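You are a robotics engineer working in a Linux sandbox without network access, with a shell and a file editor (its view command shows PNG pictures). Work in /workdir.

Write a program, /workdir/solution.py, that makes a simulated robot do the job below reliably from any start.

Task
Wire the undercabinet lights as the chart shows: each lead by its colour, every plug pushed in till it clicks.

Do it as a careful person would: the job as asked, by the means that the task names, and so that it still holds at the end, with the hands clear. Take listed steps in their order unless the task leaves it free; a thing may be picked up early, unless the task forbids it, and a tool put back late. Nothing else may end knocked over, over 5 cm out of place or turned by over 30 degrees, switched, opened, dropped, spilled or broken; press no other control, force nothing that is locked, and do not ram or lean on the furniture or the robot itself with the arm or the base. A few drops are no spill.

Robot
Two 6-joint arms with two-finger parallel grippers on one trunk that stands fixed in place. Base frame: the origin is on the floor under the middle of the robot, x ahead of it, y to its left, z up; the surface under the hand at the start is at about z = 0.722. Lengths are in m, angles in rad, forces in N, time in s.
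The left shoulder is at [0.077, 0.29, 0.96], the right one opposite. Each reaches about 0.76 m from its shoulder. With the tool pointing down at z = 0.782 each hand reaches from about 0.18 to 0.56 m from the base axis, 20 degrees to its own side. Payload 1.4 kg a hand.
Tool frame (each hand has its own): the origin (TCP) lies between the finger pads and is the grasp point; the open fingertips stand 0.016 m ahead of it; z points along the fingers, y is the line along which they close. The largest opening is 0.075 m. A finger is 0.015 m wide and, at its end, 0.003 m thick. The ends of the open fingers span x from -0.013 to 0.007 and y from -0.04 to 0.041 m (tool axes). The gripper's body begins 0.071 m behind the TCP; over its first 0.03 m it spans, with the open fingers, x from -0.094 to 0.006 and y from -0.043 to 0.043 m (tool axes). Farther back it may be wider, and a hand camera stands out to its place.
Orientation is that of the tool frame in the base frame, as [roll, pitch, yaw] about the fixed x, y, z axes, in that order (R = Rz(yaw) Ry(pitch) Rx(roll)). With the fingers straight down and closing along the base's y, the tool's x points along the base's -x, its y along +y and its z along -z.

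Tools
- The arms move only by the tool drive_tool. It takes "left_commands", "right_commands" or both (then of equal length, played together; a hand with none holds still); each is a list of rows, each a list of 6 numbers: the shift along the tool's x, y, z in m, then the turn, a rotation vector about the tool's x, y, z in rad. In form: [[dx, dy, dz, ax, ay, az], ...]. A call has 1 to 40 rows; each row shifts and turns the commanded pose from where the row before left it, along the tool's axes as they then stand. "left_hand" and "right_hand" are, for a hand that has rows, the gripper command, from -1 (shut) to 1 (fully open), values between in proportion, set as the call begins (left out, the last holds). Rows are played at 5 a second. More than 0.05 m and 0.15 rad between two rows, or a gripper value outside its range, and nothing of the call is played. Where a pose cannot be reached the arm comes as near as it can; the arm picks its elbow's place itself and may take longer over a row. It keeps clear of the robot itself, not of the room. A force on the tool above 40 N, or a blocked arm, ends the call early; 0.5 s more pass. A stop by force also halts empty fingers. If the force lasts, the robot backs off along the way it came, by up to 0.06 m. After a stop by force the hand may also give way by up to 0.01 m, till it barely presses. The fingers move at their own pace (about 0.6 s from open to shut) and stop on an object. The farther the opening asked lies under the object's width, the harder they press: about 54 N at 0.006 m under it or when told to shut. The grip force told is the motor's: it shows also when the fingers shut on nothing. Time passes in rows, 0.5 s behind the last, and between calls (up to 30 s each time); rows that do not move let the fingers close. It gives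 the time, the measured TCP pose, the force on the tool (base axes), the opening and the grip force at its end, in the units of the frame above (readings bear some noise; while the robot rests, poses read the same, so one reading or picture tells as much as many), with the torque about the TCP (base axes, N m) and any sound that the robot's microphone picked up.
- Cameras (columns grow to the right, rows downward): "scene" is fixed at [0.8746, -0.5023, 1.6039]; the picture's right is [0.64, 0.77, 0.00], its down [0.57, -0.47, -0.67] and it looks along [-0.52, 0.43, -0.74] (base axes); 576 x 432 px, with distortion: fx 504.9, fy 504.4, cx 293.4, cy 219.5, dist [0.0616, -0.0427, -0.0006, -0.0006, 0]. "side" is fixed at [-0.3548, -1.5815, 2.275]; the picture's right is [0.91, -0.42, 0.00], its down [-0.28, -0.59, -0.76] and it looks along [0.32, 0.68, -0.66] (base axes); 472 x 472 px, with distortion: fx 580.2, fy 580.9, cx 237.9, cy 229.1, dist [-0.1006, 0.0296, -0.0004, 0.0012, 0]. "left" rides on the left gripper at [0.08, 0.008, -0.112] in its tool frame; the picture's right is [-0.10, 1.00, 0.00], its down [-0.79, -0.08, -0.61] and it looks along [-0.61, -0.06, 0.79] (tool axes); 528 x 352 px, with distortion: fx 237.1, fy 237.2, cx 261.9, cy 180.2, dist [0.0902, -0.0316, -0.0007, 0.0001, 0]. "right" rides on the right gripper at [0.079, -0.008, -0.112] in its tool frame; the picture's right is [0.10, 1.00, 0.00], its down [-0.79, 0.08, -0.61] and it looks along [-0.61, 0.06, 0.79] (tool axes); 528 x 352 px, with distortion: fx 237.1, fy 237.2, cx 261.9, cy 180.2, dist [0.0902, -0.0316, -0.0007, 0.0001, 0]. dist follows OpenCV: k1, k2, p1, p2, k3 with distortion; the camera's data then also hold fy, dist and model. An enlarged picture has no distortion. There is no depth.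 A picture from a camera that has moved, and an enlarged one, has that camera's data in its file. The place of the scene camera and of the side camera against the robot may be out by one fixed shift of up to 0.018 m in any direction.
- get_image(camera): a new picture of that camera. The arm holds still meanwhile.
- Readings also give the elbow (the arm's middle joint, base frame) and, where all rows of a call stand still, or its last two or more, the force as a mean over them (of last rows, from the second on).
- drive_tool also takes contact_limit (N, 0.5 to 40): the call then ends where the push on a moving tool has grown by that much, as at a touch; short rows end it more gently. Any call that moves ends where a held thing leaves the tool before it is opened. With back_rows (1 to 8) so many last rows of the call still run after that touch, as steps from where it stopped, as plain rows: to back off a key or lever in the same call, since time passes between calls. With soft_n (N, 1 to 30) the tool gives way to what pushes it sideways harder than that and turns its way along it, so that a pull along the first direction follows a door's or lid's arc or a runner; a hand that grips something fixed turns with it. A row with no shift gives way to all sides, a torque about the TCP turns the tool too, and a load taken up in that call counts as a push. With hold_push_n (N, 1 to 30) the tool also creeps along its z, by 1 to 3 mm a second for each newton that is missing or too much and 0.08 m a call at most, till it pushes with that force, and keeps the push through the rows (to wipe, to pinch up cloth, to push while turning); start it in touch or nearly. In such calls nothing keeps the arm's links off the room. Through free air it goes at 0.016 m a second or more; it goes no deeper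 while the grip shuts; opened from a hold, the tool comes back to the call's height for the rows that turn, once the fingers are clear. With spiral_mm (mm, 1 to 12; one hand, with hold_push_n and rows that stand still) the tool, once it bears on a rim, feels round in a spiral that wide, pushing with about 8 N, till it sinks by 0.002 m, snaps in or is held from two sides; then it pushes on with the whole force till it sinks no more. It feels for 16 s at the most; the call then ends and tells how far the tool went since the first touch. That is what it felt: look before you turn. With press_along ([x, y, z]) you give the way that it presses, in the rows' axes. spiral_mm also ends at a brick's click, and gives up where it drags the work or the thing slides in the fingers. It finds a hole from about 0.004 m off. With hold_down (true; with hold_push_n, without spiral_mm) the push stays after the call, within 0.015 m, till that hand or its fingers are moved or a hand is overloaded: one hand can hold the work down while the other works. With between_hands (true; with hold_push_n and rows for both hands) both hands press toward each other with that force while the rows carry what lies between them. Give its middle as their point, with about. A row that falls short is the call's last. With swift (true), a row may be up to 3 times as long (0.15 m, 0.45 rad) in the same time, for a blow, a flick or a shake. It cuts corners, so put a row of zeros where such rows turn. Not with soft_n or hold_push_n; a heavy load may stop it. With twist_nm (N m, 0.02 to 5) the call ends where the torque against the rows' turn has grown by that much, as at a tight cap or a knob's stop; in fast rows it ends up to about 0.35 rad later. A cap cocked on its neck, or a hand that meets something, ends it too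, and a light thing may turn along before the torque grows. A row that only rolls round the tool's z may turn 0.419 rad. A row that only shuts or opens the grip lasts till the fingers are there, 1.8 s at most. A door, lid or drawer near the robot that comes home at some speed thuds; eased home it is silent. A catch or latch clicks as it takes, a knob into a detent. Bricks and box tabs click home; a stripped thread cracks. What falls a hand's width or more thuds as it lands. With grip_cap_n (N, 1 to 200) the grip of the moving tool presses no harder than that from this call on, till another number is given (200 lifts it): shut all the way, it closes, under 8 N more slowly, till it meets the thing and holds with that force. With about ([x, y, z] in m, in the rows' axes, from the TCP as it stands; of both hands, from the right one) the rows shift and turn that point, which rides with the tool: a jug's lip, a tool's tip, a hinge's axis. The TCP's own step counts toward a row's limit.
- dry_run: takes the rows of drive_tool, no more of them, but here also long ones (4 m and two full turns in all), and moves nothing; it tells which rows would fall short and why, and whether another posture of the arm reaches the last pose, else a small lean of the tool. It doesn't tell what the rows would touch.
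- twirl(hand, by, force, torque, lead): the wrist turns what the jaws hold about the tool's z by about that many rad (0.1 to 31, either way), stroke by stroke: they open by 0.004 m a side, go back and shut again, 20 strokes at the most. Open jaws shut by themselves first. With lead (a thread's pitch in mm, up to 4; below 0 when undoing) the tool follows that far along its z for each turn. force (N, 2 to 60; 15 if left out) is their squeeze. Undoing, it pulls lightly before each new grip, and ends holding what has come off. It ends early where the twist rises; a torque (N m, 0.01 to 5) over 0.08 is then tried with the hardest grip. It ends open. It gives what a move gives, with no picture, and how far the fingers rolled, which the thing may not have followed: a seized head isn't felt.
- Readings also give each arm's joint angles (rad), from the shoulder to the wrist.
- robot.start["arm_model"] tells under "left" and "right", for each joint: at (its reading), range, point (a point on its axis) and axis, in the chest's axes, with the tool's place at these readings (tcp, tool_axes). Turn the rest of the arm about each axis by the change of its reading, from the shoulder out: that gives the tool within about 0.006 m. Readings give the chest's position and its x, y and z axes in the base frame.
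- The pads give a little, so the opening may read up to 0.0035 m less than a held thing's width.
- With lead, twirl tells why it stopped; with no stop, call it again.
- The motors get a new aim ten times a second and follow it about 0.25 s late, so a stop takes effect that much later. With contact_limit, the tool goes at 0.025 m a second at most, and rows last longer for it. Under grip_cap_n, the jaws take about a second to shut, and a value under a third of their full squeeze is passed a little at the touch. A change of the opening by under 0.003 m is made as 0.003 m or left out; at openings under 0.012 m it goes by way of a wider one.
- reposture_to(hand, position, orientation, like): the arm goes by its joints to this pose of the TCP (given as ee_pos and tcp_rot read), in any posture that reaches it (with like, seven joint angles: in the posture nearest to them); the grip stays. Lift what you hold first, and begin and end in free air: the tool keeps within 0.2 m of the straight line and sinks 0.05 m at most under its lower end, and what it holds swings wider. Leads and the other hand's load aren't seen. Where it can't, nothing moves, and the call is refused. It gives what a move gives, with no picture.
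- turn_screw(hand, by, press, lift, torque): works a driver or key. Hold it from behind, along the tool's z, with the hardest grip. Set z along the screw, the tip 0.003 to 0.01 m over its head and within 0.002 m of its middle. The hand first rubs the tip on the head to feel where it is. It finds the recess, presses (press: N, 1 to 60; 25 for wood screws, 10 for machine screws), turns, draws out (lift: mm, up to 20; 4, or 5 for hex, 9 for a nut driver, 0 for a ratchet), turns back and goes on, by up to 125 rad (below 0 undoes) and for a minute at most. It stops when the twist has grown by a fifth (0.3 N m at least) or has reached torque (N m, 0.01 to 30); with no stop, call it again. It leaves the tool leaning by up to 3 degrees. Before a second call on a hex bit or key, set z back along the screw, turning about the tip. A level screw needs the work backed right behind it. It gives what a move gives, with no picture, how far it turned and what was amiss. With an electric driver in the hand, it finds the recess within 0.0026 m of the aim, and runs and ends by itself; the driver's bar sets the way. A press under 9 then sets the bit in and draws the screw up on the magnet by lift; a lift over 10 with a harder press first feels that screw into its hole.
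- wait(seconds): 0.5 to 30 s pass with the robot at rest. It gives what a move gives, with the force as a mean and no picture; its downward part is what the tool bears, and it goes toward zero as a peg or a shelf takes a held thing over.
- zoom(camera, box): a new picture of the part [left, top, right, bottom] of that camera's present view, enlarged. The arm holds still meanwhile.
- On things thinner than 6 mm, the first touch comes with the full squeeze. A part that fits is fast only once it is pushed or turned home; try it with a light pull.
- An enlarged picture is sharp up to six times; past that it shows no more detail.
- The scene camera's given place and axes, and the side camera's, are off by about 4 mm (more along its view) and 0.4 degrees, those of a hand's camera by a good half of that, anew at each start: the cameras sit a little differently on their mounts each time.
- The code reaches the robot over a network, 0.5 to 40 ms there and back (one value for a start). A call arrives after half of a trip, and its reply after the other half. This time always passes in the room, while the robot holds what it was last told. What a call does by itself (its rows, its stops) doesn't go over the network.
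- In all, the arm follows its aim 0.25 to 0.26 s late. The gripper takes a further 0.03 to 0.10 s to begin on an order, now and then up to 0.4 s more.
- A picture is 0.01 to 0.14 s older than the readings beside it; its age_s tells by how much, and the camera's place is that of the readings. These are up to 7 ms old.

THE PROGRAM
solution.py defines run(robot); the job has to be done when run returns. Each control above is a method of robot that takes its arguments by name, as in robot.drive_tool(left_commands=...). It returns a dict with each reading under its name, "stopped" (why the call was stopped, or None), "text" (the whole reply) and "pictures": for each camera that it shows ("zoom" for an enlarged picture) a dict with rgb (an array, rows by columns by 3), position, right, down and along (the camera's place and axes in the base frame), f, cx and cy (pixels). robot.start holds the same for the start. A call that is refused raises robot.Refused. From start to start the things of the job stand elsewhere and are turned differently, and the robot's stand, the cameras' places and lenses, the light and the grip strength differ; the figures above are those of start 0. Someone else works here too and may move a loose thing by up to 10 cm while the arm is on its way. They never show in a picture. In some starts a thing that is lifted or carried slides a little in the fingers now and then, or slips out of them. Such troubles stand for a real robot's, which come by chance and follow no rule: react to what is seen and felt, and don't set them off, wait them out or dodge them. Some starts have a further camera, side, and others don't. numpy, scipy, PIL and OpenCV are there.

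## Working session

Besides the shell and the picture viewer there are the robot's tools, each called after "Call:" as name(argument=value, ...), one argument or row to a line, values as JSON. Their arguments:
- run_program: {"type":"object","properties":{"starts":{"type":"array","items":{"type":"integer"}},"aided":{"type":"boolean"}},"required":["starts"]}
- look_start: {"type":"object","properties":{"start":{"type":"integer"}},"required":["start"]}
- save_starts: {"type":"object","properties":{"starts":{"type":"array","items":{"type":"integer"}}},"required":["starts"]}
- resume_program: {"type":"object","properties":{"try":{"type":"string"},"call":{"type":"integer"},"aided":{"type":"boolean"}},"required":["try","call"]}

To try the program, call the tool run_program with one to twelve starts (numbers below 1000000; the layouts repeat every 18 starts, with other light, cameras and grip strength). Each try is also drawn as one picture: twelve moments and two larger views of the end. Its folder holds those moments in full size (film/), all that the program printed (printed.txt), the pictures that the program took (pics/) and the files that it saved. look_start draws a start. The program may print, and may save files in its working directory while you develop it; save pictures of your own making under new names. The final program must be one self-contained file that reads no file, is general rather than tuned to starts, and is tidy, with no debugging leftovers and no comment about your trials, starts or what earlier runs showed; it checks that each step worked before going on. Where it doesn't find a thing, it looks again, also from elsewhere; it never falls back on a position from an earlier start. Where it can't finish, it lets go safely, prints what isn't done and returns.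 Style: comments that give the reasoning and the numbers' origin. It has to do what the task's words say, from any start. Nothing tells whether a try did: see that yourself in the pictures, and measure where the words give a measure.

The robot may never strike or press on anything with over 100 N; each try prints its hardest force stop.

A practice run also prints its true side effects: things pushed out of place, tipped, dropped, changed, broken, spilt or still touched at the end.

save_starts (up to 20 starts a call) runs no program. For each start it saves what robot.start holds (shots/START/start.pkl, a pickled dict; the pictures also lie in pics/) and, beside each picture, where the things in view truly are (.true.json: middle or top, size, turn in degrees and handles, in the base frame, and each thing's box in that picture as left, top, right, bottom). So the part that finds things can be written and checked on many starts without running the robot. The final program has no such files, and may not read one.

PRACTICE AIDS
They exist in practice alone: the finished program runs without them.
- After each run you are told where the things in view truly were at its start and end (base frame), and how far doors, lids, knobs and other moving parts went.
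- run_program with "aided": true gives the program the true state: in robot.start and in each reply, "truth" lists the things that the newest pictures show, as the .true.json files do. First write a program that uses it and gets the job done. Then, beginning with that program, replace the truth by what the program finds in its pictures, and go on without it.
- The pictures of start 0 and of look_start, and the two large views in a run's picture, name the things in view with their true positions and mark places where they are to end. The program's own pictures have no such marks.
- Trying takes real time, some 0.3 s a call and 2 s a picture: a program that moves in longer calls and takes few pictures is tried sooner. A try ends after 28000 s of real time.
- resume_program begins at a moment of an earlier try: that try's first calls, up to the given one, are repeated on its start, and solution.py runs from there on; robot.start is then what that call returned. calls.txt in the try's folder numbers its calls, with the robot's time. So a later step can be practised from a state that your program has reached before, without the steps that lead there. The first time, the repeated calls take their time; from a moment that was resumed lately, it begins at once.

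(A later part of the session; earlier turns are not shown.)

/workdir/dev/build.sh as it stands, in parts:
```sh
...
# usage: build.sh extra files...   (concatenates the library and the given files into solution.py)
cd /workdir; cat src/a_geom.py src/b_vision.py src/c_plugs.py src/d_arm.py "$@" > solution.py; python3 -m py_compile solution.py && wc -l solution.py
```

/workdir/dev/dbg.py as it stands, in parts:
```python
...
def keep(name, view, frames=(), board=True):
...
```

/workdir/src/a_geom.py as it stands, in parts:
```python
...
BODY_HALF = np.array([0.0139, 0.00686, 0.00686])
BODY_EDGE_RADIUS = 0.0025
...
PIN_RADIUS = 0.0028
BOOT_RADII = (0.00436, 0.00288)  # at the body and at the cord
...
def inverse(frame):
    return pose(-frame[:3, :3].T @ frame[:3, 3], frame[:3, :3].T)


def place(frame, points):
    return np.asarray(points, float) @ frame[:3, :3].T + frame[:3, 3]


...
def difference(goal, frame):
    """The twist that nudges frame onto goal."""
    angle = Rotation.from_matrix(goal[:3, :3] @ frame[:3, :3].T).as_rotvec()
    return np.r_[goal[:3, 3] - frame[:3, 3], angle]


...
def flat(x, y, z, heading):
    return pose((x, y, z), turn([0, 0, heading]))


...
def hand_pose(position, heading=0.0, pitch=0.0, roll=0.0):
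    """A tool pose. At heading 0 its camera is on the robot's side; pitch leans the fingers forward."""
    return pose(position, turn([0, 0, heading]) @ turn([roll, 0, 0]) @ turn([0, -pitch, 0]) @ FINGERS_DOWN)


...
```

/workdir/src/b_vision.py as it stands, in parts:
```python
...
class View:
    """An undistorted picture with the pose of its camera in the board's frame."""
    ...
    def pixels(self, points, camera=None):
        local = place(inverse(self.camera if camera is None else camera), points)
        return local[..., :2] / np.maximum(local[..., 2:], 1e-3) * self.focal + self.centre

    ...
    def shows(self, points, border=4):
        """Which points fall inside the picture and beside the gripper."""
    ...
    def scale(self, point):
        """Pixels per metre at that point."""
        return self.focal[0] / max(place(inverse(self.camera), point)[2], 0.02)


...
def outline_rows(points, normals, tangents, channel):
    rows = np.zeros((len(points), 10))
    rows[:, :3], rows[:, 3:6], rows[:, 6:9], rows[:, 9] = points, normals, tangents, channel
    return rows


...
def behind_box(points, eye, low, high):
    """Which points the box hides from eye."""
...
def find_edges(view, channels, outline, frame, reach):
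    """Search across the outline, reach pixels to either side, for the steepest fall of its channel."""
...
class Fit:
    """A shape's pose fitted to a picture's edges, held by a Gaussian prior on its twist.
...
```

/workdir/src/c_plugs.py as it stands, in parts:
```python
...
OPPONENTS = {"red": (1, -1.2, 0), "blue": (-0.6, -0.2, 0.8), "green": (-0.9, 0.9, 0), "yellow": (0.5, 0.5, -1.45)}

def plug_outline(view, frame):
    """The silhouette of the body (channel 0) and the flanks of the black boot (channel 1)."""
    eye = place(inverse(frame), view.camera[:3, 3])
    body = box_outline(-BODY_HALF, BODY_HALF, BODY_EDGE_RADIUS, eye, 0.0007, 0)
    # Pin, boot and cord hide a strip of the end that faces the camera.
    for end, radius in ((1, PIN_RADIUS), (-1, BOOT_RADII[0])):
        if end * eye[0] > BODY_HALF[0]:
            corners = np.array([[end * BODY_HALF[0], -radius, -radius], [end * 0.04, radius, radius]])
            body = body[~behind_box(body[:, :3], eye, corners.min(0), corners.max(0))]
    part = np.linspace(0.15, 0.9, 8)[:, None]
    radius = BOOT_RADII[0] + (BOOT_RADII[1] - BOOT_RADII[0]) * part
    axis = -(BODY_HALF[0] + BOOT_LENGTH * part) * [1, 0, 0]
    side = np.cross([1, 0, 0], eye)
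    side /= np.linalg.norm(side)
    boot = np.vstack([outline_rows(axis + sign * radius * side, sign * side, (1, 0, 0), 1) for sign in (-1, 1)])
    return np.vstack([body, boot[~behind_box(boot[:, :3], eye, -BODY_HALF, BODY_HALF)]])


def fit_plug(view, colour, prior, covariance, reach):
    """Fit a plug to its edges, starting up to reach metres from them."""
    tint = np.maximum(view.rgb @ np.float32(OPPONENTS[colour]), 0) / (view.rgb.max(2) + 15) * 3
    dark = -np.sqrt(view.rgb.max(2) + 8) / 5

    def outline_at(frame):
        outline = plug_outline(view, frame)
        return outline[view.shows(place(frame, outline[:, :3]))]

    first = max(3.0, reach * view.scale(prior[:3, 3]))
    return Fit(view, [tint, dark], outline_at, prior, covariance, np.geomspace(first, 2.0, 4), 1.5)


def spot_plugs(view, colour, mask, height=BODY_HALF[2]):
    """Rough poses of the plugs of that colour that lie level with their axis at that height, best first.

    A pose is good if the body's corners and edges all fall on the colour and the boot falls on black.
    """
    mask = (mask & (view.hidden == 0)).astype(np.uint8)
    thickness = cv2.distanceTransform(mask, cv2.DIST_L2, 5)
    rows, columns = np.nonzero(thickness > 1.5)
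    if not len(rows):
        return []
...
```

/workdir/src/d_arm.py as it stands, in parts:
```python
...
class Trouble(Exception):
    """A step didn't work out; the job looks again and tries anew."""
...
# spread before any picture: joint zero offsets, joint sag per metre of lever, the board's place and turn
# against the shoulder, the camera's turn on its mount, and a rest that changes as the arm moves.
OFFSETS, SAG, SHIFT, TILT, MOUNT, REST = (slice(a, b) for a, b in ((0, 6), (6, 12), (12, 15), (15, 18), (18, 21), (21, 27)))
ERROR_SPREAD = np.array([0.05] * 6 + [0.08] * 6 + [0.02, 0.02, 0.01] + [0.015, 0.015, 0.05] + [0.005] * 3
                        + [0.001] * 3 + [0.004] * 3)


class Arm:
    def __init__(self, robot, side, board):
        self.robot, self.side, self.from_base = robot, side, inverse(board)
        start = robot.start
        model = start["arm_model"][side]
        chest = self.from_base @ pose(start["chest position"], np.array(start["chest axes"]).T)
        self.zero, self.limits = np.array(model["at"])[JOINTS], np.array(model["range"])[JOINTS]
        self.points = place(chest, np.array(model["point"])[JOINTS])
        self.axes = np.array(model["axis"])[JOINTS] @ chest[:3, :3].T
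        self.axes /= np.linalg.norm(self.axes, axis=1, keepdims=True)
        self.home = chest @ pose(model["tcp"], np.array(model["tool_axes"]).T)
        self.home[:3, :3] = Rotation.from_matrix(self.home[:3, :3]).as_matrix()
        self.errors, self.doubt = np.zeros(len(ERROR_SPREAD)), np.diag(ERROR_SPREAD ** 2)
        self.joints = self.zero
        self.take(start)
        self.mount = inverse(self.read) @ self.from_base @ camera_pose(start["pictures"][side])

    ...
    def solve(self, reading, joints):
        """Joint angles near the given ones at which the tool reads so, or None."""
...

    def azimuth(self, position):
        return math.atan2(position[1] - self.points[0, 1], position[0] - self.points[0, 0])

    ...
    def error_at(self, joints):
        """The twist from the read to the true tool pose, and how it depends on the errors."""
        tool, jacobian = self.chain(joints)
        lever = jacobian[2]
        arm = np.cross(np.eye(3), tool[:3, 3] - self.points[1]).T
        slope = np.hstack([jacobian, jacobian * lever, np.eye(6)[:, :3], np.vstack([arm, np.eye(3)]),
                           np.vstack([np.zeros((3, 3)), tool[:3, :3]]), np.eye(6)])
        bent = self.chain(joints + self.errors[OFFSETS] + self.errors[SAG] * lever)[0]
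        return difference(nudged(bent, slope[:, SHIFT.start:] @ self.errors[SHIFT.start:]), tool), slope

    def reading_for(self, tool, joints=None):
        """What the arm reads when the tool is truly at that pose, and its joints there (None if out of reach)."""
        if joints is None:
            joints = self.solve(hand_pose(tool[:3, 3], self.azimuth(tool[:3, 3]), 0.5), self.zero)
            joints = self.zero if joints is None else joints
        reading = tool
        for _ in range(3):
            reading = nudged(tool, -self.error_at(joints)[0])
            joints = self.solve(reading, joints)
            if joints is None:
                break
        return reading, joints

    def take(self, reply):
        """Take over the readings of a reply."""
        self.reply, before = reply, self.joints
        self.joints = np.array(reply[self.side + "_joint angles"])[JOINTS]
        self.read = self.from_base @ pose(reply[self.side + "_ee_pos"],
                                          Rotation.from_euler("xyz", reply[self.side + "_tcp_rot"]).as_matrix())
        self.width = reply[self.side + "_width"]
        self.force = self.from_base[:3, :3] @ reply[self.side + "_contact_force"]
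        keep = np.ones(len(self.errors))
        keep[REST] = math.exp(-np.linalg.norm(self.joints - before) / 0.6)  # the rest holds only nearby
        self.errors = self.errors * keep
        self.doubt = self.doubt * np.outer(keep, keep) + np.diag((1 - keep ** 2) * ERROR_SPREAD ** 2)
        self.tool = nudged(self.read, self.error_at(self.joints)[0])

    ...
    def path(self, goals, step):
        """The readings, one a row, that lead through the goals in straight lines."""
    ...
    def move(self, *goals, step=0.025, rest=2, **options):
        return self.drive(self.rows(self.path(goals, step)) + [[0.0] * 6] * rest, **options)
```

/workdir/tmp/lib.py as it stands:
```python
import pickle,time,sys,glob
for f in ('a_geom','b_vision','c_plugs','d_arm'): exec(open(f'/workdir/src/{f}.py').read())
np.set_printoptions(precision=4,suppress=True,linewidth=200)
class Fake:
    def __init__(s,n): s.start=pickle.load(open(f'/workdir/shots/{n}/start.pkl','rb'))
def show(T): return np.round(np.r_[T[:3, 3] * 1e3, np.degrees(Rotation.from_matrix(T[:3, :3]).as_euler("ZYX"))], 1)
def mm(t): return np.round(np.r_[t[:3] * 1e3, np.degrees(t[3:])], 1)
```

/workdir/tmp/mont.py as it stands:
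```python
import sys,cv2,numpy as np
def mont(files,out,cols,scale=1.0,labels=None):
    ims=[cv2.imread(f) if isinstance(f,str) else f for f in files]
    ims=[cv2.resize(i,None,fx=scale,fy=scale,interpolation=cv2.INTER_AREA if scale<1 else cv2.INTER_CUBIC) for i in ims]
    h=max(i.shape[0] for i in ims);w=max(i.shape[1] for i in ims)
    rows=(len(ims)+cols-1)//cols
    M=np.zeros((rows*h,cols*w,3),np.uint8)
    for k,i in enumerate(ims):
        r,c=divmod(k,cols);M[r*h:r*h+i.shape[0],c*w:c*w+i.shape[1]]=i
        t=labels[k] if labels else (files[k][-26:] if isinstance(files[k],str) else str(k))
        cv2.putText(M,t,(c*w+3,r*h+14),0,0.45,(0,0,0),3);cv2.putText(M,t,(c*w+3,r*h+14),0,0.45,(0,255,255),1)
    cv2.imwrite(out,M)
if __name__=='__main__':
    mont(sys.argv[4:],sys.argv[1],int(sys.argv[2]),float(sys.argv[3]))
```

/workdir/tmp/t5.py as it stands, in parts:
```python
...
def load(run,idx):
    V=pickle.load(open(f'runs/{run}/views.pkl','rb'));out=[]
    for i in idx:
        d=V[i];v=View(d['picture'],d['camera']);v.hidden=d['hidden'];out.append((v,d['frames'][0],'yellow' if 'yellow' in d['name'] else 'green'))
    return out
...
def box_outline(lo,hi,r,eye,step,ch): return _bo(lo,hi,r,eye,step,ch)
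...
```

View /workdir/tmp/m1.png

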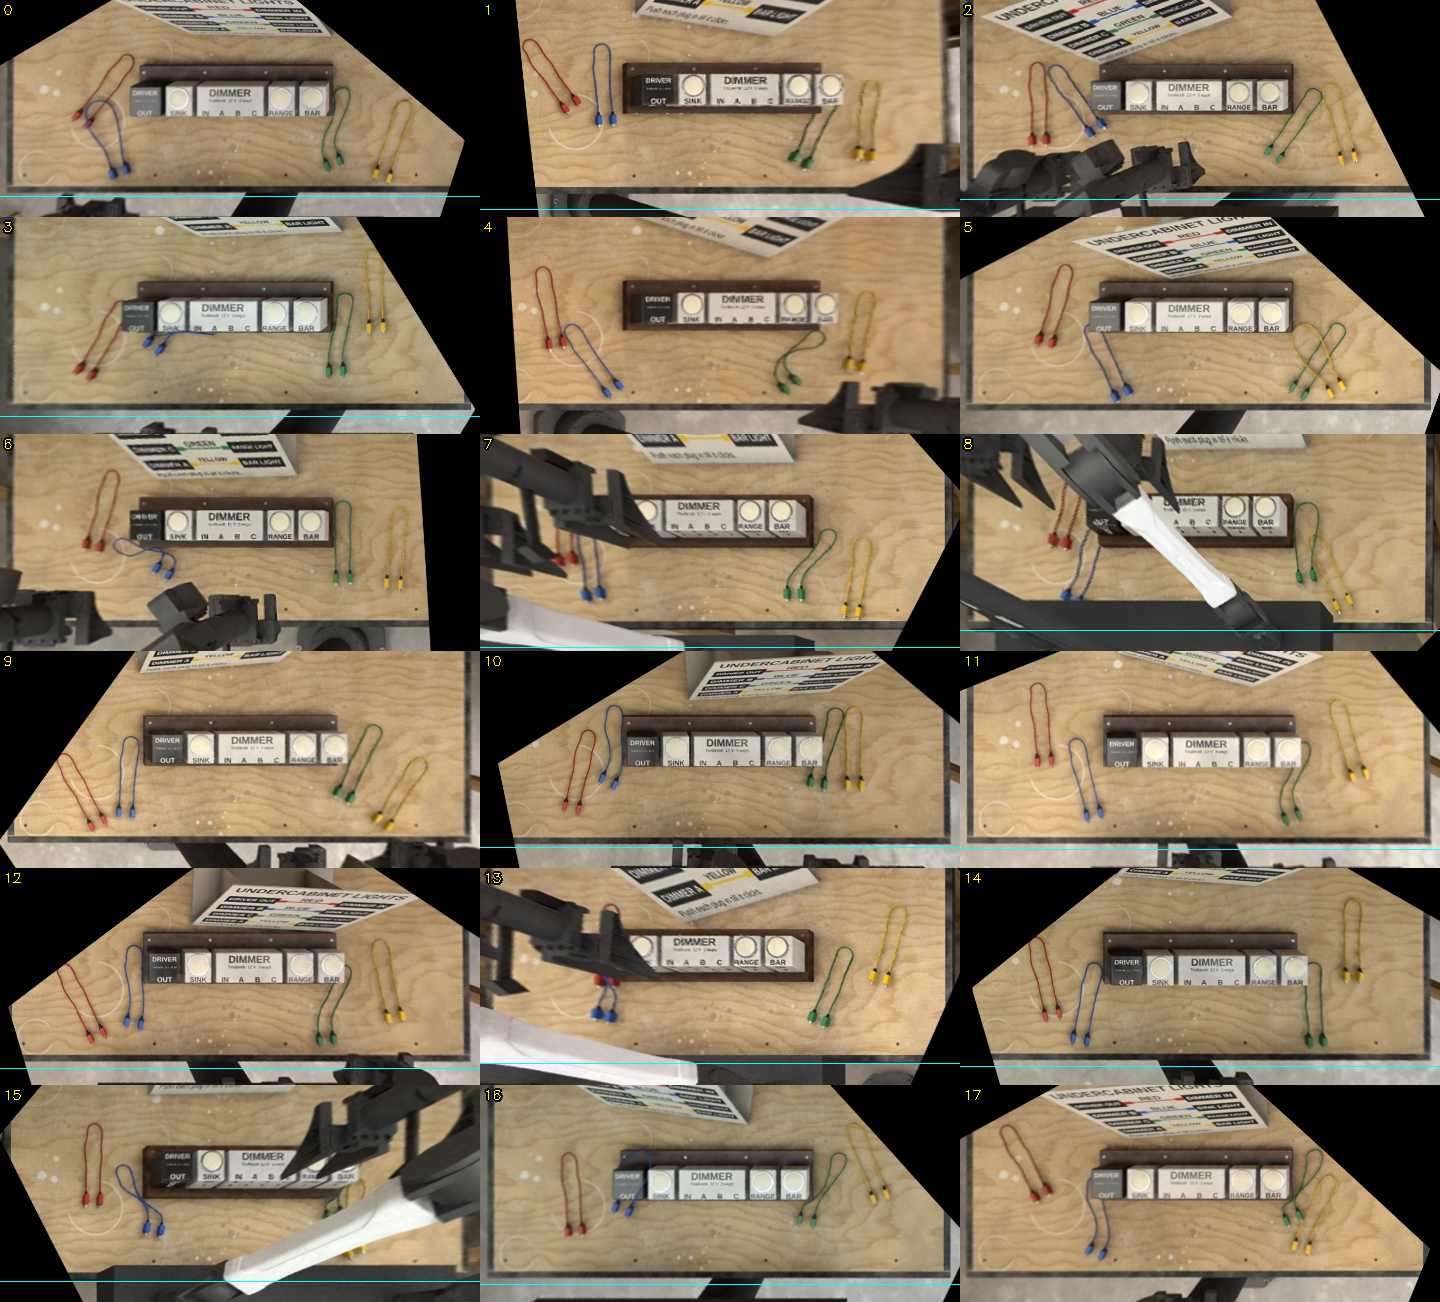

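```bash
cd /workdir && ls runs/009_start0/film && python3 tmp/mont.py tmp/m1.png 3 1.0 runs/009_start0/s_b.jpg runs/009_start0/s_c.jpg $(ls runs/009_start0/film/* | tail -4) && python3 tmp/mont.py tmp/m2.png 2 1.0 runs/009_start0/v001_hover.jpg runs/009_start0/v005_held.jpg runs/009_start0/v011_held.jpg runs/009_start0/v014_done.jpg
```

```text
00_0s.png
01_12s.png
02_30s.png
03_41s.png
04_59s.png
05_74s.png
06_91s.png
07_105s.png
08_120s.png
09_135s.png
10_162s.png
11_162s.png
```

View /workdir/tmp/m1.png

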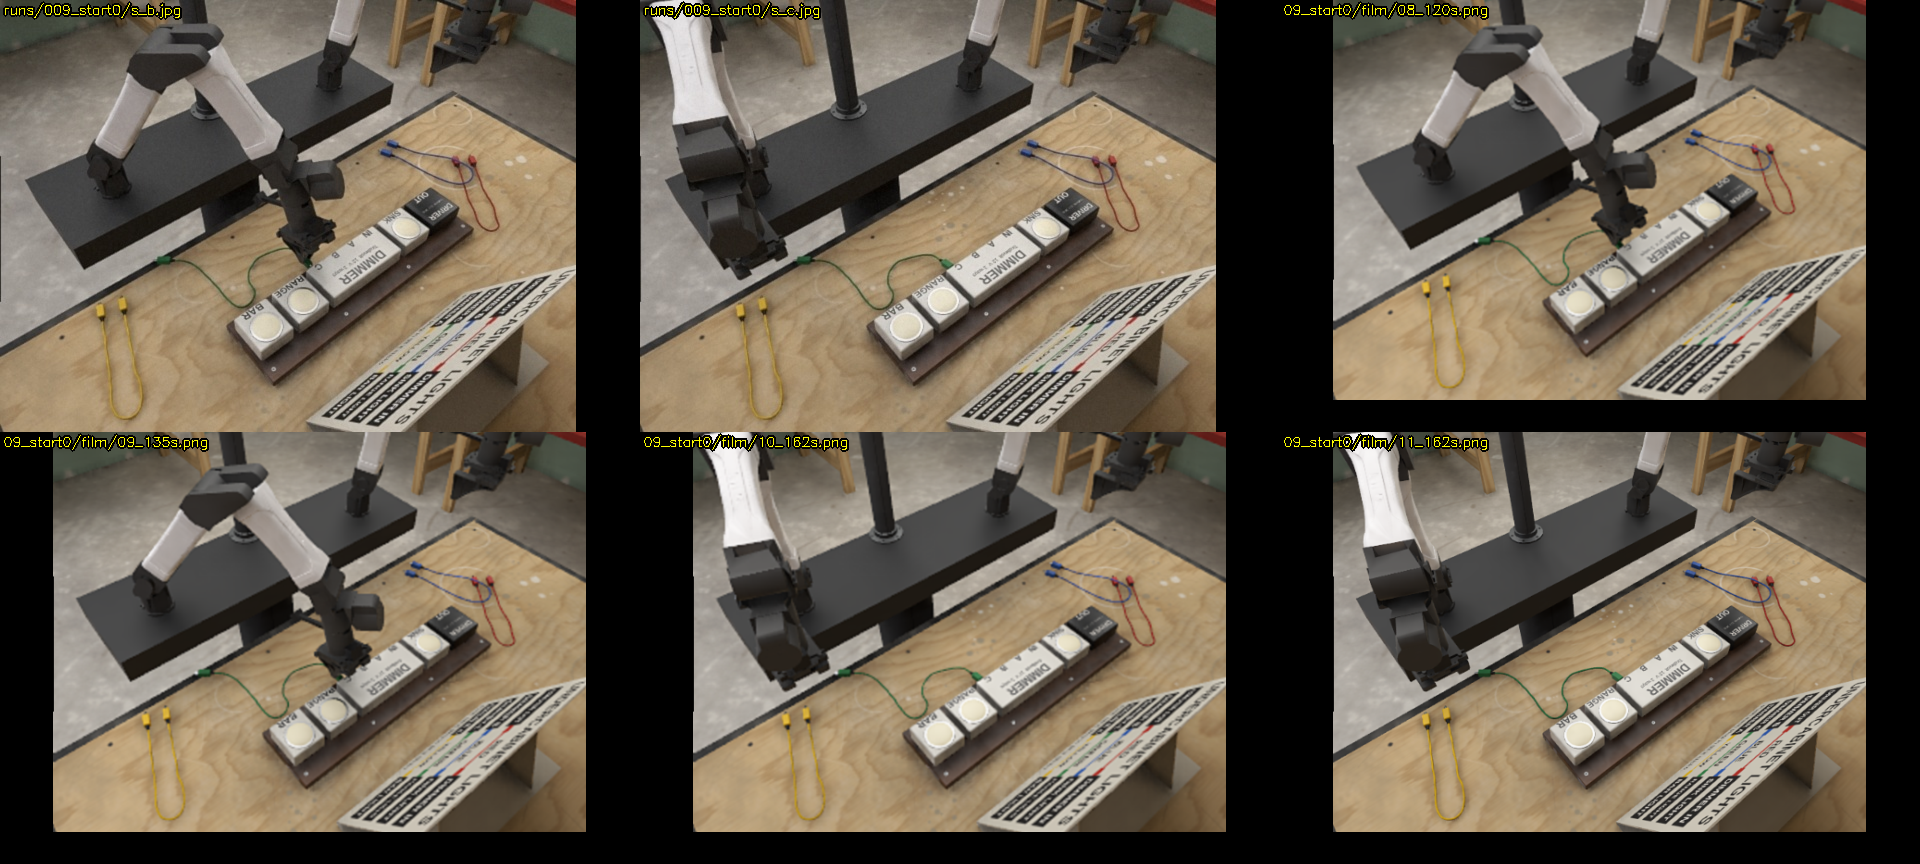

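View /workdir/tmp/m2.png

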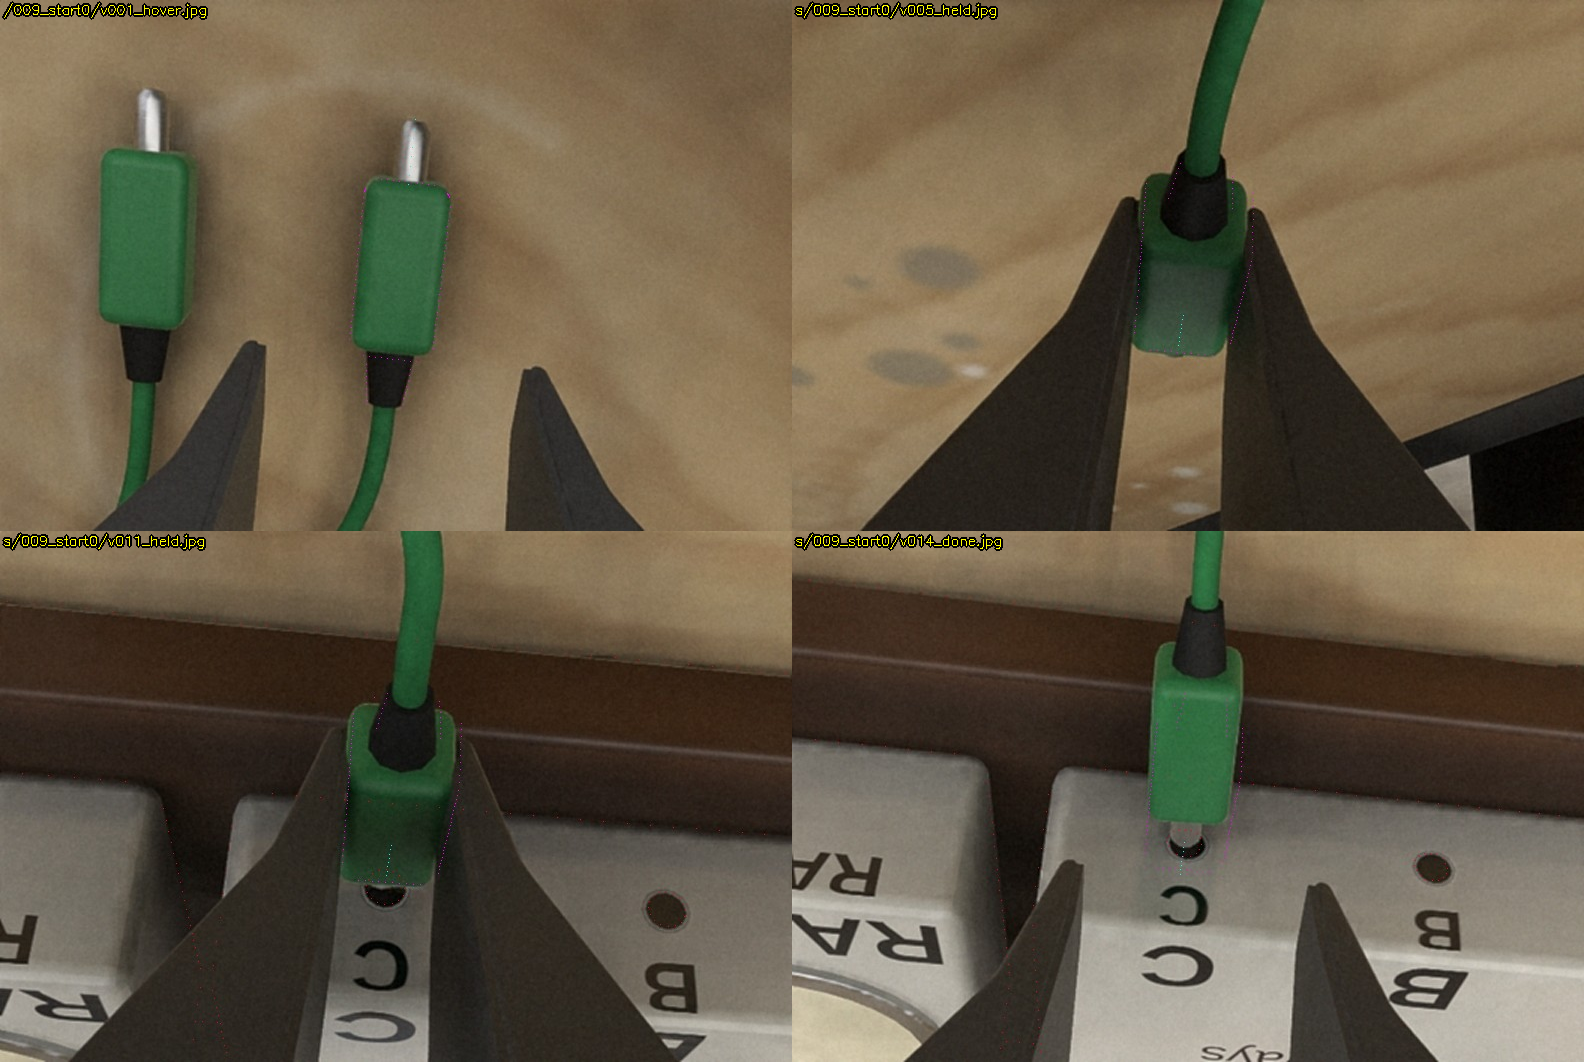

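```bash
cd /workdir && python3 - <<'E'
import re
p='src/c_plugs.py';s=open(p).read()
a=s.index('def plug_outline');b=s.index('def spot_plugs')
new='''def plug_outline(view, frame):
    """The silhouette of the body (channel 0) and of the black boot (channel 1)."""
    eye = place(inverse(frame), view.camera[:3, 3])
    sight = eye / np.linalg.norm(eye)
    side = np.cross([1, 0, 0], sight)
    side /= np.linalg.norm(side)
    angles = (np.arange(24)[:, None] + 0.5) * math.pi / 12
    normals = np.cos(angles) * side + np.sin(angles) * np.cross(side, sight)
    corners = np.sign(normals) * (BODY_HALF - BODY_EDGE_RADIUS) + BODY_EDGE_RADIUS * normals
    body = np.vstack([box_outline(-BODY_HALF, BODY_HALF, BODY_EDGE_RADIUS, eye, 0.0007, 0),
                      outline_rows(corners, normals, np.cross(normals, sight), 0)])
    # Pin, boot and cord hide a strip of the end that faces the camera.
    for end, radius in ((1, PIN_RADIUS), (-1, BOOT_RADII[0])):
        if end * eye[0] > BODY_HALF[0]:
            corners = np.array([[end * BODY_HALF[0], -radius, -radius], [end * 0.04, radius, radius]])
            body = body[~behind_box(body[:, :3], eye, corners.min(0), corners.max(0))]
    part = np.linspace(0.15, 0.9, 8)[:, None]
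    radius = BOOT_RADII[0] + (BOOT_RADII[1] - BOOT_RADII[0]) * part
    axis = -(BODY_HALF[0] + BOOT_LENGTH * part) * [1, 0, 0]
    boot = [outline_rows(axis + sign * radius * side, sign * side, (1, 0, 0), 1) for sign in (-1, 1)]
    if sight[0] < -0.5:  # from behind, the near half of the boot's foot stands out against the body
        near = np.cross(side, [1, 0, 0])
        normals = np.cos(angles[:12]) * side + np.sin(angles[:12]) * near
        boot.append(outline_rows(BOOT_RADII[0] * normals - BODY_HALF * [1, 0, 0], normals, np.cross(normals, [1, 0, 0]), 1))
    boot = np.vstack(boot)
    return np.vstack([body, boot[~behind_box(boot[:, :3], eye, 0.0002 - BODY_HALF, BODY_HALF)]])


def fit_plug(view, colour, prior, covariance, reach, start=None):
    """Fit a plug to its edges, starting up to reach metres from them."""
    tint = np.maximum(view.rgb @ np.float32(OPPONENTS[colour]), 0) / (view.rgb.max(2) + 15) * 3
    dark = -np.sqrt(view.rgb.max(2) + 8) / 3

    def outline_at(frame):
        outline = plug_outline(view, frame)
        return outline[view.shows(place(frame, outline[:, :3]))]

    first = max(3.0, reach * view.scale(prior[:3, 3]))
    return Fit(view, [tint, dark], outline_at, prior, covariance, np.geomspace(first, 2.0, 4), 1.5, start)


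'''
open(p,'w').write(s[:a]+new+s[b:])
E
cat > tmp/t9.py <<'E'
exec(open('tmp/lib.py').read())
sys.path.insert(0,'tmp');from mont import mont
V=pickle.load(open('runs/011_start0/views.pkl','rb'))
held0=pickle.load(open('runs/009_start0/state.pkl','rb'))['held']
print(show(held0))
ims=[]
def over(v,f,c,k=4):
    tint = np.maximum(v.rgb @ np.float32(OPPONENTS[c]), 0) / (v.rgb.max(2) + 15) * 3
    dark = -np.sqrt(v.rgb.max(2) + 8) / 3
    o=plug_outline(v,f);found,e,ac=find_edges(v,[tint,dark],o,f,2.5);px=v.pixels(place(f,o[:,:3]))
    c0=v.pixels(f[:3,3]).astype(int);x0,y0=max(0,c0[0]-60),max(0,c0[1]-85)
    im=cv2.resize(v.rgb[y0:y0+170,x0:x0+120,::-1].clip(0,255)*1.6,None,fx=k,fy=k,interpolation=cv2.INTER_CUBIC).clip(0,255).astype(np.uint8).copy()
    for p,q,fo in zip(px,e,found):
        cv2.circle(im,tuple(((p-[x0,y0]+.5)*k-.5).round().astype(int).tolist()),1,(255,0,255),-1)
        if fo: cv2.circle(im,tuple(((q-[x0,y0]+.5)*k-.5).round().astype(int).tolist()),1,(0,255,255),-1)
    return im
for i,d in enumerate(V):
    if d['name']!='held': continue
    v=View(d['picture'],d['mount'])
    fit=fit_plug(v,'green',held0,np.diag([0.0015,0.0015,0.0015,0.01,0.03,0.01])**2,0.003)
    print(i,v.focal[0].round(),mm(difference(fit.frame,held0)),fit.count,round(fit.share,2),mm(np.sqrt(np.diag(fit.covariance))),(place(fit.frame,[0.024,0,0])*1e3).round(1))
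    ims.append(over(v,fit.frame,'green'))
mont(ims[:8:2],'tmp/m1.png',4)
E
python3 tmp/t9.py
```

```text
[  -4.4    0.9   14.8 -180.   -25.8 -179.9]
0 720.0 [ 0.1 -0.5 -0.8 -0.  -0.6 -0.1] 79 0.53 [0.5 0.1 0.7 0.5 0.5 0.3] [-26.    0.5  24.3]
1 720.0 [ 0.2 -0.7 -0.7  0.  -0.7  0.2] 84 0.56 [0.5 0.1 0.7 0.5 0.4 0.3] [-26.    0.2  24.3]
2 717.0 [-0.1 -0.6 -0.6 -0.  -0.5  0.1] 87 0.58 [0.5 0.1 0.7 0.5 0.5 0.3] [-26.2   0.3  24.5]
3 717.0 [-0.3 -0.6  0.1 -0.  -0.8  0.1] 94 0.63 [0.5 0.1 0.7 0.5 0.5 0.3] [-26.5   0.3  25. ]
4 720.0 [-0.  -0.5 -0.3 -0.1 -0.6 -0.2] 91 0.61 [0.5 0.1 0.7 0.5 0.5 0.3] [-26.1   0.6  24.8]
5 720.0 [-0.  -0.6 -0.7  0.1 -0.7  0.1] 92 0.61 [0.5 0.1 0.7 0.5 0.5 0.3] [-26.2   0.3  24.3]
6 717.0 [ 0.  -0.8 -0.7  0.1 -0.6  0.1] 81 0.54 [0.5 0.1 0.7 0.5 0.5 0.3] [-26.1   0.1  24.3]
7 717.0 [-0.2 -0.9 -0.6  0.  -0.8  0.2] 87 0.58 [0.5 0.1 0.7 0.5 0.5 0.3] [-26.4  -0.   24.4]
8 717.0 [ 0.1 -0.7 -0.7  0.  -0.5  0.1] 76 0.51 [0.5 0.1 0.8 0.5 0.5 0.3] [-26.    0.1  24.5]
9 717.0 [-0.3 -0.7 -0.5 -0.  -1.3  0.1] 81 0.54 [0.4 0.1 0.7 0.5 0.5 0.3] [-26.5   0.2  24.3]
10 720.0 [ 0.1 -0.7 -0.7  0.  -0.6  0.1] 88 0.59 [0.5 0.1 0.7 0.5 0.5 0.3] [-26.    0.2  24.3]
11 720.0 [-0.6 -0.8 -0.  -0.1 -1.1  0.1] 87 0.58 [0.5 0.1 0.7 0.5 0.5 0.3] [-26.9   0.1  24.8]
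12 720.0 [-0.  -0.6 -0.8  0.  -0.6  0.2] 86 0.57 [0.5 0.1 0.7 0.5 0.5 0.3] [-26.1   0.3  24.3]
13 720.0 [-0.3 -0.5 -0.3 -0.  -0.7  0. ] 94 0.63 [0.4 0.1 0.6 0.5 0.5 0.3] [-26.4   0.5  24.8]
14 720.0 [-0.1 -0.5 -0.4 -0.  -0.7 -0.1] 85 0.57 [0.5 0.1 0.7 0.5 0.5 0.3] [-26.2   0.4  24.6]
15 720.0 [-0.3 -0.8 -0.1 -0.  -0.7 -0.1] 89 0.59 [0.5 0.1 0.7 0.5 0.5 0.3] [-26.4   0.2  24.9]
```

View /workdir/tmp/m1.png

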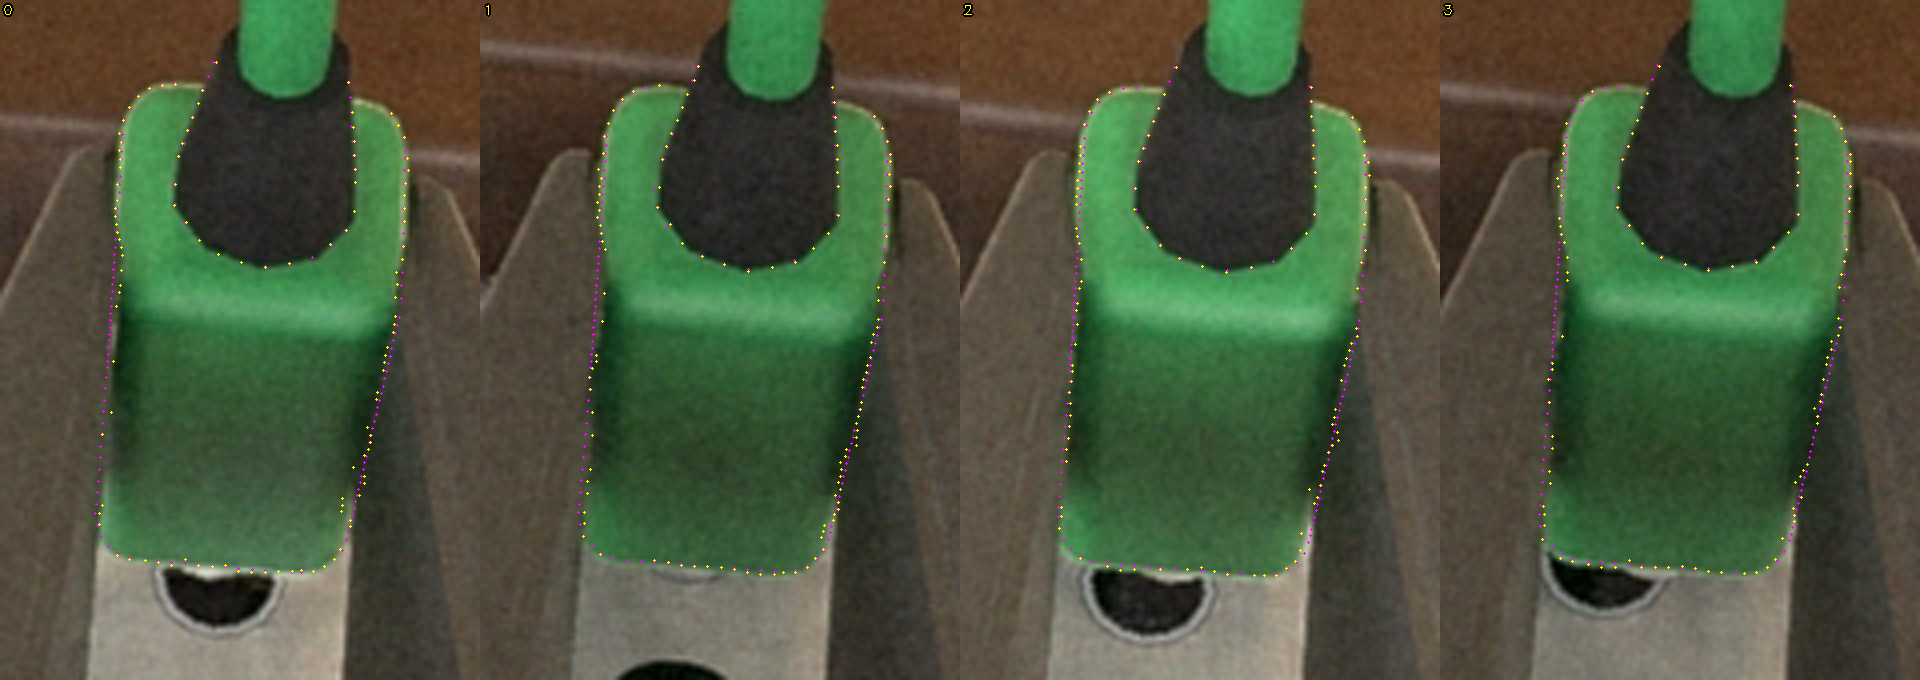

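```bash
cd /workdir && cat > tmp/t10.py <<'E'
exec(open('tmp/lib.py').read())
import json
sys.path.insert(0,'tmp');from mont import mont
ims=[];lab=[]
for n in range(36):
    th=json.load(open(glob.glob(f'shots/{n}/pics/000_scene.true.json')[0]))['things']
    allp={}
    for f in glob.glob(f'shots/{n}/pics/*.true.json'):
        for t in json.load(open(f))['things']:
            if 'plug' in t['name']: allp[(t['name'],tuple(t['centre']))]=t
    odd=[(t['name'],t['centre'],t.get('tilt'),t.get('foot_top_z')) for t in allp.values() if t['centre'][2]>0.7305 or abs(t.get('tilt',90)-90)>3]
    if odd: print(n,odd)
for n,c in ((3,'left'),(6,'left'),(16,'left'),(4,'right'),(21,'left'),(34,'left')):
    ims.append(cv2.imread(f'shots/{n}/pics/000_{c}.png')[::-1,::-1].copy());lab.append(str(n))
mont(ims,'tmp/m1.png',3,1.2,lab)
E
python3 tmp/t10.py
```

```text
(no output)
```

View /workdir/tmp/m1.png

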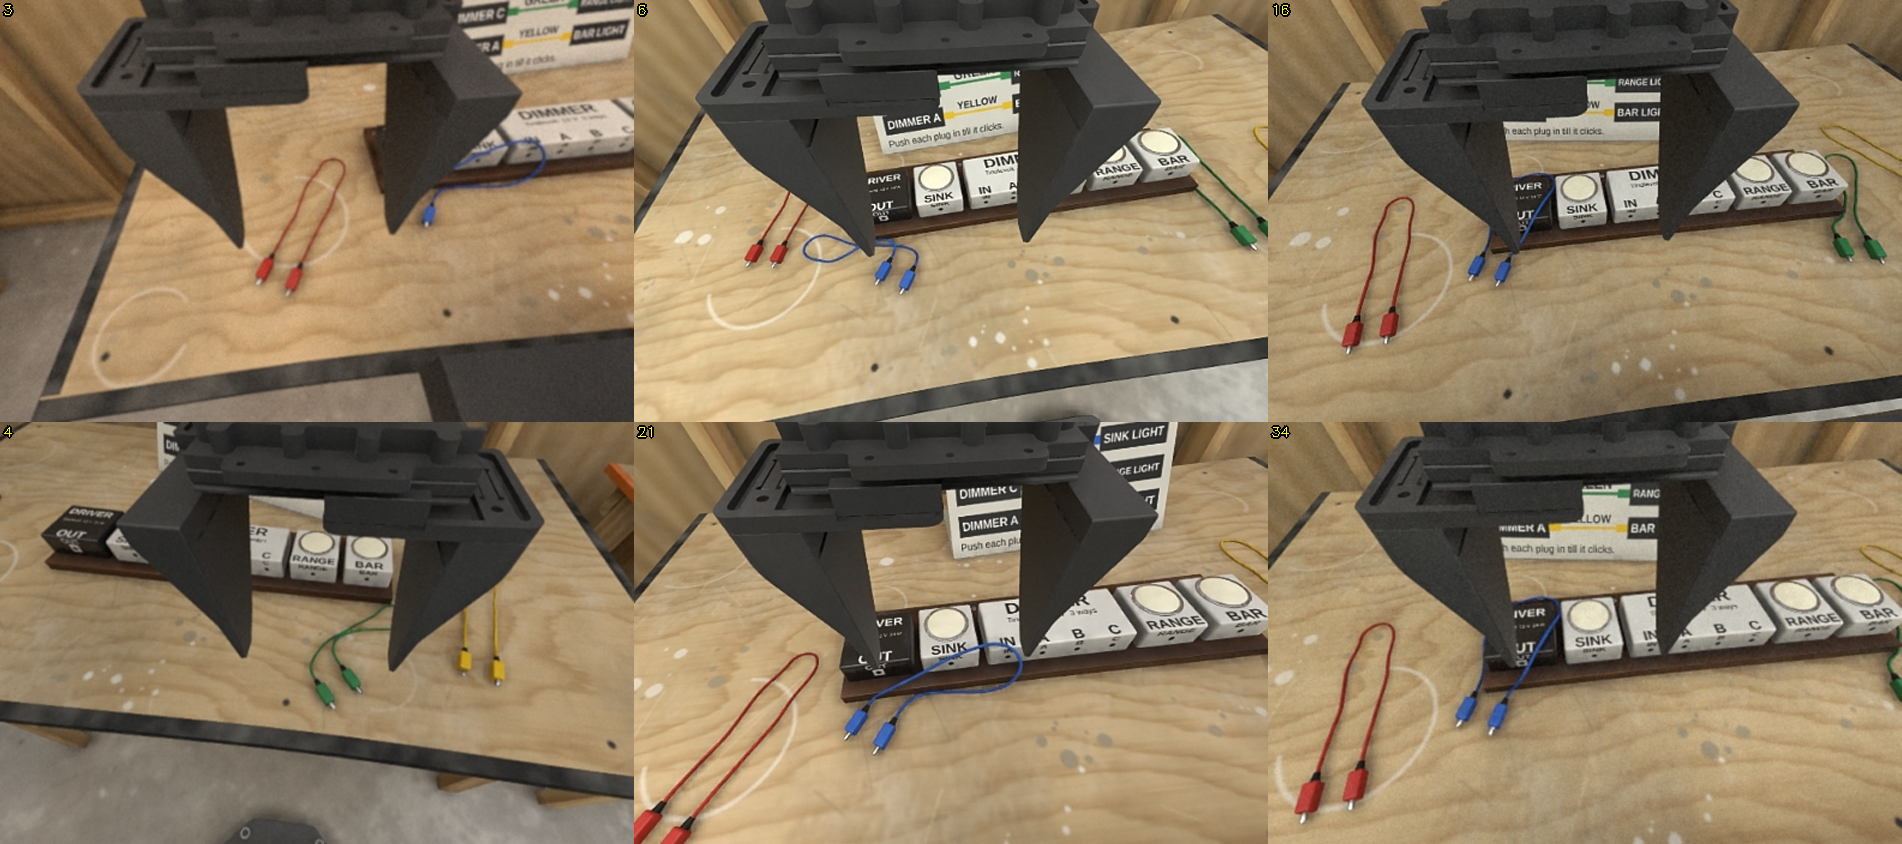

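```bash
cd /workdir && python3 - <<'E'
p='src/c_plugs.py';s=open(p).read()
s=s.replace('''def fit_plug(view, colour, prior, covariance, reach, start=None):
    """Fit a plug to its edges, starting up to reach metres from them."""''','''def fit_plug(view, colour, prior, covariance, reach, start=None, gripped=False):
    """Fit a plug to its edges, starting up to reach metres from them."""''')
s=s.replace('''        outline = plug_outline(view, frame)
        return outline[view.shows''','''        outline = plug_outline(view, frame)
        if gripped:  # the pads cover the flanks
            outline = outline[np.abs(outline[:, 0]) > BODY_HALF[0] - BODY_EDGE_RADIUS]
        return outline[view.shows''')
s=s.replace("np.geomspace(first, 2.0, 4), 1.5, start)","np.geomspace(first, 2.0, 4), 1.0, start)")
open(p,'w').write(s)

p='src/d_arm.py';s=open(p).read()
s=s.replace('''# against the shoulder, the camera's turn on its mount, and a rest that changes as the arm moves.
OFFSETS, SAG, SHIFT, TILT, MOUNT, REST = (slice(a, b) for a, b in ((0, 6), (6, 12), (12, 15), (15, 18), (18, 21), (21, 27)))
ERROR_SPREAD = np.array([0.05] * 6 + [0.08] * 6 + [0.02, 0.02, 0.01] + [0.015, 0.015, 0.05] + [0.005] * 3
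                        + [0.001] * 3 + [0.004] * 3)
''','''# against the shoulder, the camera's turn on its mount, a rest that changes as the arm moves, and the
# readings' noise, which is new after each move.
OFFSETS, SAG, SHIFT, TILT, MOUNT, REST, NOISE = (
    slice(a, b) for a, b in ((0, 6), (6, 12), (12, 15), (15, 18), (18, 21), (21, 27), (27, 33)))
ERROR_SPREAD = np.array([0.05] * 6 + [0.08] * 6 + [0.02, 0.02, 0.01] + [0.015, 0.015, 0.05] + [0.005] * 3
                        + [0.001] * 3 + [0.004] * 3 + [0.001] * 6)

# The robot's own shoulder slab in the base frame, and balls (centre, radius) in the tool frame that cover the
# camera, the gripper's body and the wrist. They match the poses that dry_run tells as falling short.
SLAB = np.array([[-0.2, -0.6, 0.75], [0.155, 0.6, 0.85]])
HAND_BALLS = np.array([(0.08, 0, -0.112, 0.038), (-0.044, 0, -0.10, 0.058), (-0.044, 0, -0.17, 0.058)])


def gap_to_box(points, low, high):
    return np.linalg.norm(np.maximum(np.maximum(low - points, points - high), 0), axis=-1)
''')
s=s.replace("np.vstack([np.zeros((3, 3)), tool[:3, :3]]), np.eye(6)])","np.vstack([np.zeros((3, 3)), tool[:3, :3]]), np.eye(6), jacobian])")
s=s.replace("self.robot, self.side, self.from_base = robot, side, inverse(board)","self.robot, self.side, self.to_base, self.from_base = robot, side, board, inverse(board)")
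s=s.replace('''        self.errors = self.errors * keep
''','''        keep[NOISE] = np.array_equal(self.joints, before)
        self.errors = self.errors * keep
''')
s=s.replace('''    def take(self, reply):''','''    def allows(self, reading, joints, margin):
        """Whether the joints are margin rad inside their ranges, and the hand is clear of the robot."""
        if joints is None or (joints < self.limits[:, 0] + margin).any() or (joints > self.limits[:, 1] - margin).any():
            return False
        balls = place(self.to_base @ reading, HAND_BALLS[:, :3])
        return bool((gap_to_box(balls, *SLAB) > HAND_BALLS[:, 3] + 0.1 * margin).all())

    def reaches(self, *tools, margin=0.06):
        return all(self.allows(*self.reading_for(tool), margin) for tool in tools)

    def take(self, reply):''')
s=s.replace('''                if joints is None:
                    raise Trouble("the way''','''                if not self.allows(reading, joints, -0.05):
                    raise Trouble("the way''')
s=s.replace('''            joints = self.solve(hand_pose(tool[:3, 3], self.azimuth(tool[:3, 3]), 0.5), self.zero)
            joints = self.zero if joints is None else joints
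''','''            joints = self.guess(tool)
''')
s=s.replace('''    def azimuth(self, position):''','''    def guess(self, tool):
        """A posture to start solving from: the start's, swung toward the tool and rolled to its heading."""
        azimuth, joints = self.azimuth(tool[:3, 3]), self.zero.copy()
        swing = azimuth - self.azimuth(self.home[:3, 3])
        joints[0] += swing * self.axes[0, 2]
        joints[5] += (self.angles(tool)[0] - self.angles(self.home)[0] - swing) * self.axes[5, 2]
        return joints + [0, 0.5, 0, -0.5, 0, 0] * np.array([0, 0, 0, 0, 0, 0])

    def azimuth(self, position):''')
open(p,'w').write(s)
E
cat > tmp/t11.py <<'E'
exec(open('tmp/lib.py').read())
r=Fake(0);board=flat(0.428,0.0,0.722,0)
for side in ('left','right'):
    A=Arm(r,side,board);print(A.limits.T,A.zero,A.axes,A.points,sep='\n')
t=time.time()
for z in (0.02,0.15,0.25,0.32,0.4):
  for p in (-0.6,-0.3,0,0.45):
    print(z,p,''.join('#' if A.reaches(hand_pose((x,-0.3,z),0,p)) else '.' for x in np.arange(-0.3,0.35,0.025)),''.join('#' if A.reaches(hand_pose((-0.05,-0.3,z),h,p)) else '.' for h in np.radians(np.arange(-150,151,10))))
print(time.time()-t)
for x in (-0.15,-0.05,0.05,0.15):print(A.reading_for(hand_pose((x,-0.3,0.02),0,0.3))[1])
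E
python3 tmp/t11.py
```

```text
[[-2.5831 -1.5359  0.0349 -1.5359  0.0349 -2.0595]
 [ 3.0194  2.0595  3.0543  1.5359  3.1067  2.0595]]
[0.5222 0.2377 1.6003 1.2956 1.5635 0.5126]
[[ 0.      0.     -1.    ]
 [ 0.4992  0.8665  0.    ]
 [ 0.4992  0.8665  0.    ]
 [ 0.4992  0.8665  0.    ]
 [ 0.8665 -0.4991  0.0081]
 [-0.0034  0.0104  0.9999]]
[[-0.3677  0.3     0.1972]
 [-0.3504  0.29    0.2381]
 [-0.2965  0.2589  0.4947]
 [-0.078   0.1331  0.4879]
 [-0.0433  0.113   0.4142]
 [-0.0773  0.1325  0.3786]]
[[-2.5831 -1.5359  0.0349 -1.5359  0.0349 -2.0595]
 [ 3.0194  2.0595  3.0543  1.5359  3.1067  2.0595]]
[0.5257 0.2511 1.4687 1.4151 1.5628 0.5163]
[[ 0.      0.      1.    ]
 [-0.5016  0.8651  0.    ]
 [-0.5016  0.8651  0.    ]
 [-0.5016  0.8651  0.    ]
 [-0.8651 -0.5016 -0.0066]
 [ 0.0016  0.0103 -0.9999]]
[[-0.3679 -0.3     0.1972]
 [-0.3506 -0.2899  0.2381]
 [-0.2939 -0.2571  0.4938]
 [-0.0766 -0.1311  0.5168]
 [-0.0419 -0.1111  0.443 ]
 [-0.0761 -0.1305  0.4075]]
0.02 -0.6 ...########............... ..###########################..
0.02 -0.3 .....#########............ ...#########################...
0.02 0 .......##########......... ...#########################...
0.02 0.45 ........##############.... .....#####################.....
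0.15 -0.6 ########.................. ..#########.........#########..
0.15 -0.3 ############.............. ...#########################...
0.15 0 ################.......... ...#########################...
0.15 0.45 #####################..... .....#####################.....
0.25 -0.6 .......................... ..#####.................#####..
0.25 -0.3 .......................... ...######.............######...
0.25 0 .############............. ...#########################...
0.25 0.45 ###################....... .....#####################.....
0.32 -0.6 .......................... ..###.....................###..
0.32 -0.3 .......................... ...##.....................##...
0.32 0 .......................... ...............................
0.32 0.45 ..###############......... ........###############........
0.4 -0.6 .......................... ..#.........................#..
0.4 -0.3 .......................... ...............................
0.4 0 .......................... ...............................
0.4 0.45 .......#####.............. ..............###..............
3.0321178436279297
[ 0.0003  0.2572  2.7094 -0.125   1.5709  0.0001]
[0.0003 0.4965 2.2821 0.0629 1.5709 0.    ]
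[0.0003 0.7539 1.7858 0.3018 1.5709 0.    ]
[0.0003 1.1002 1.0981 0.6432 1.5709 0.0001]
```

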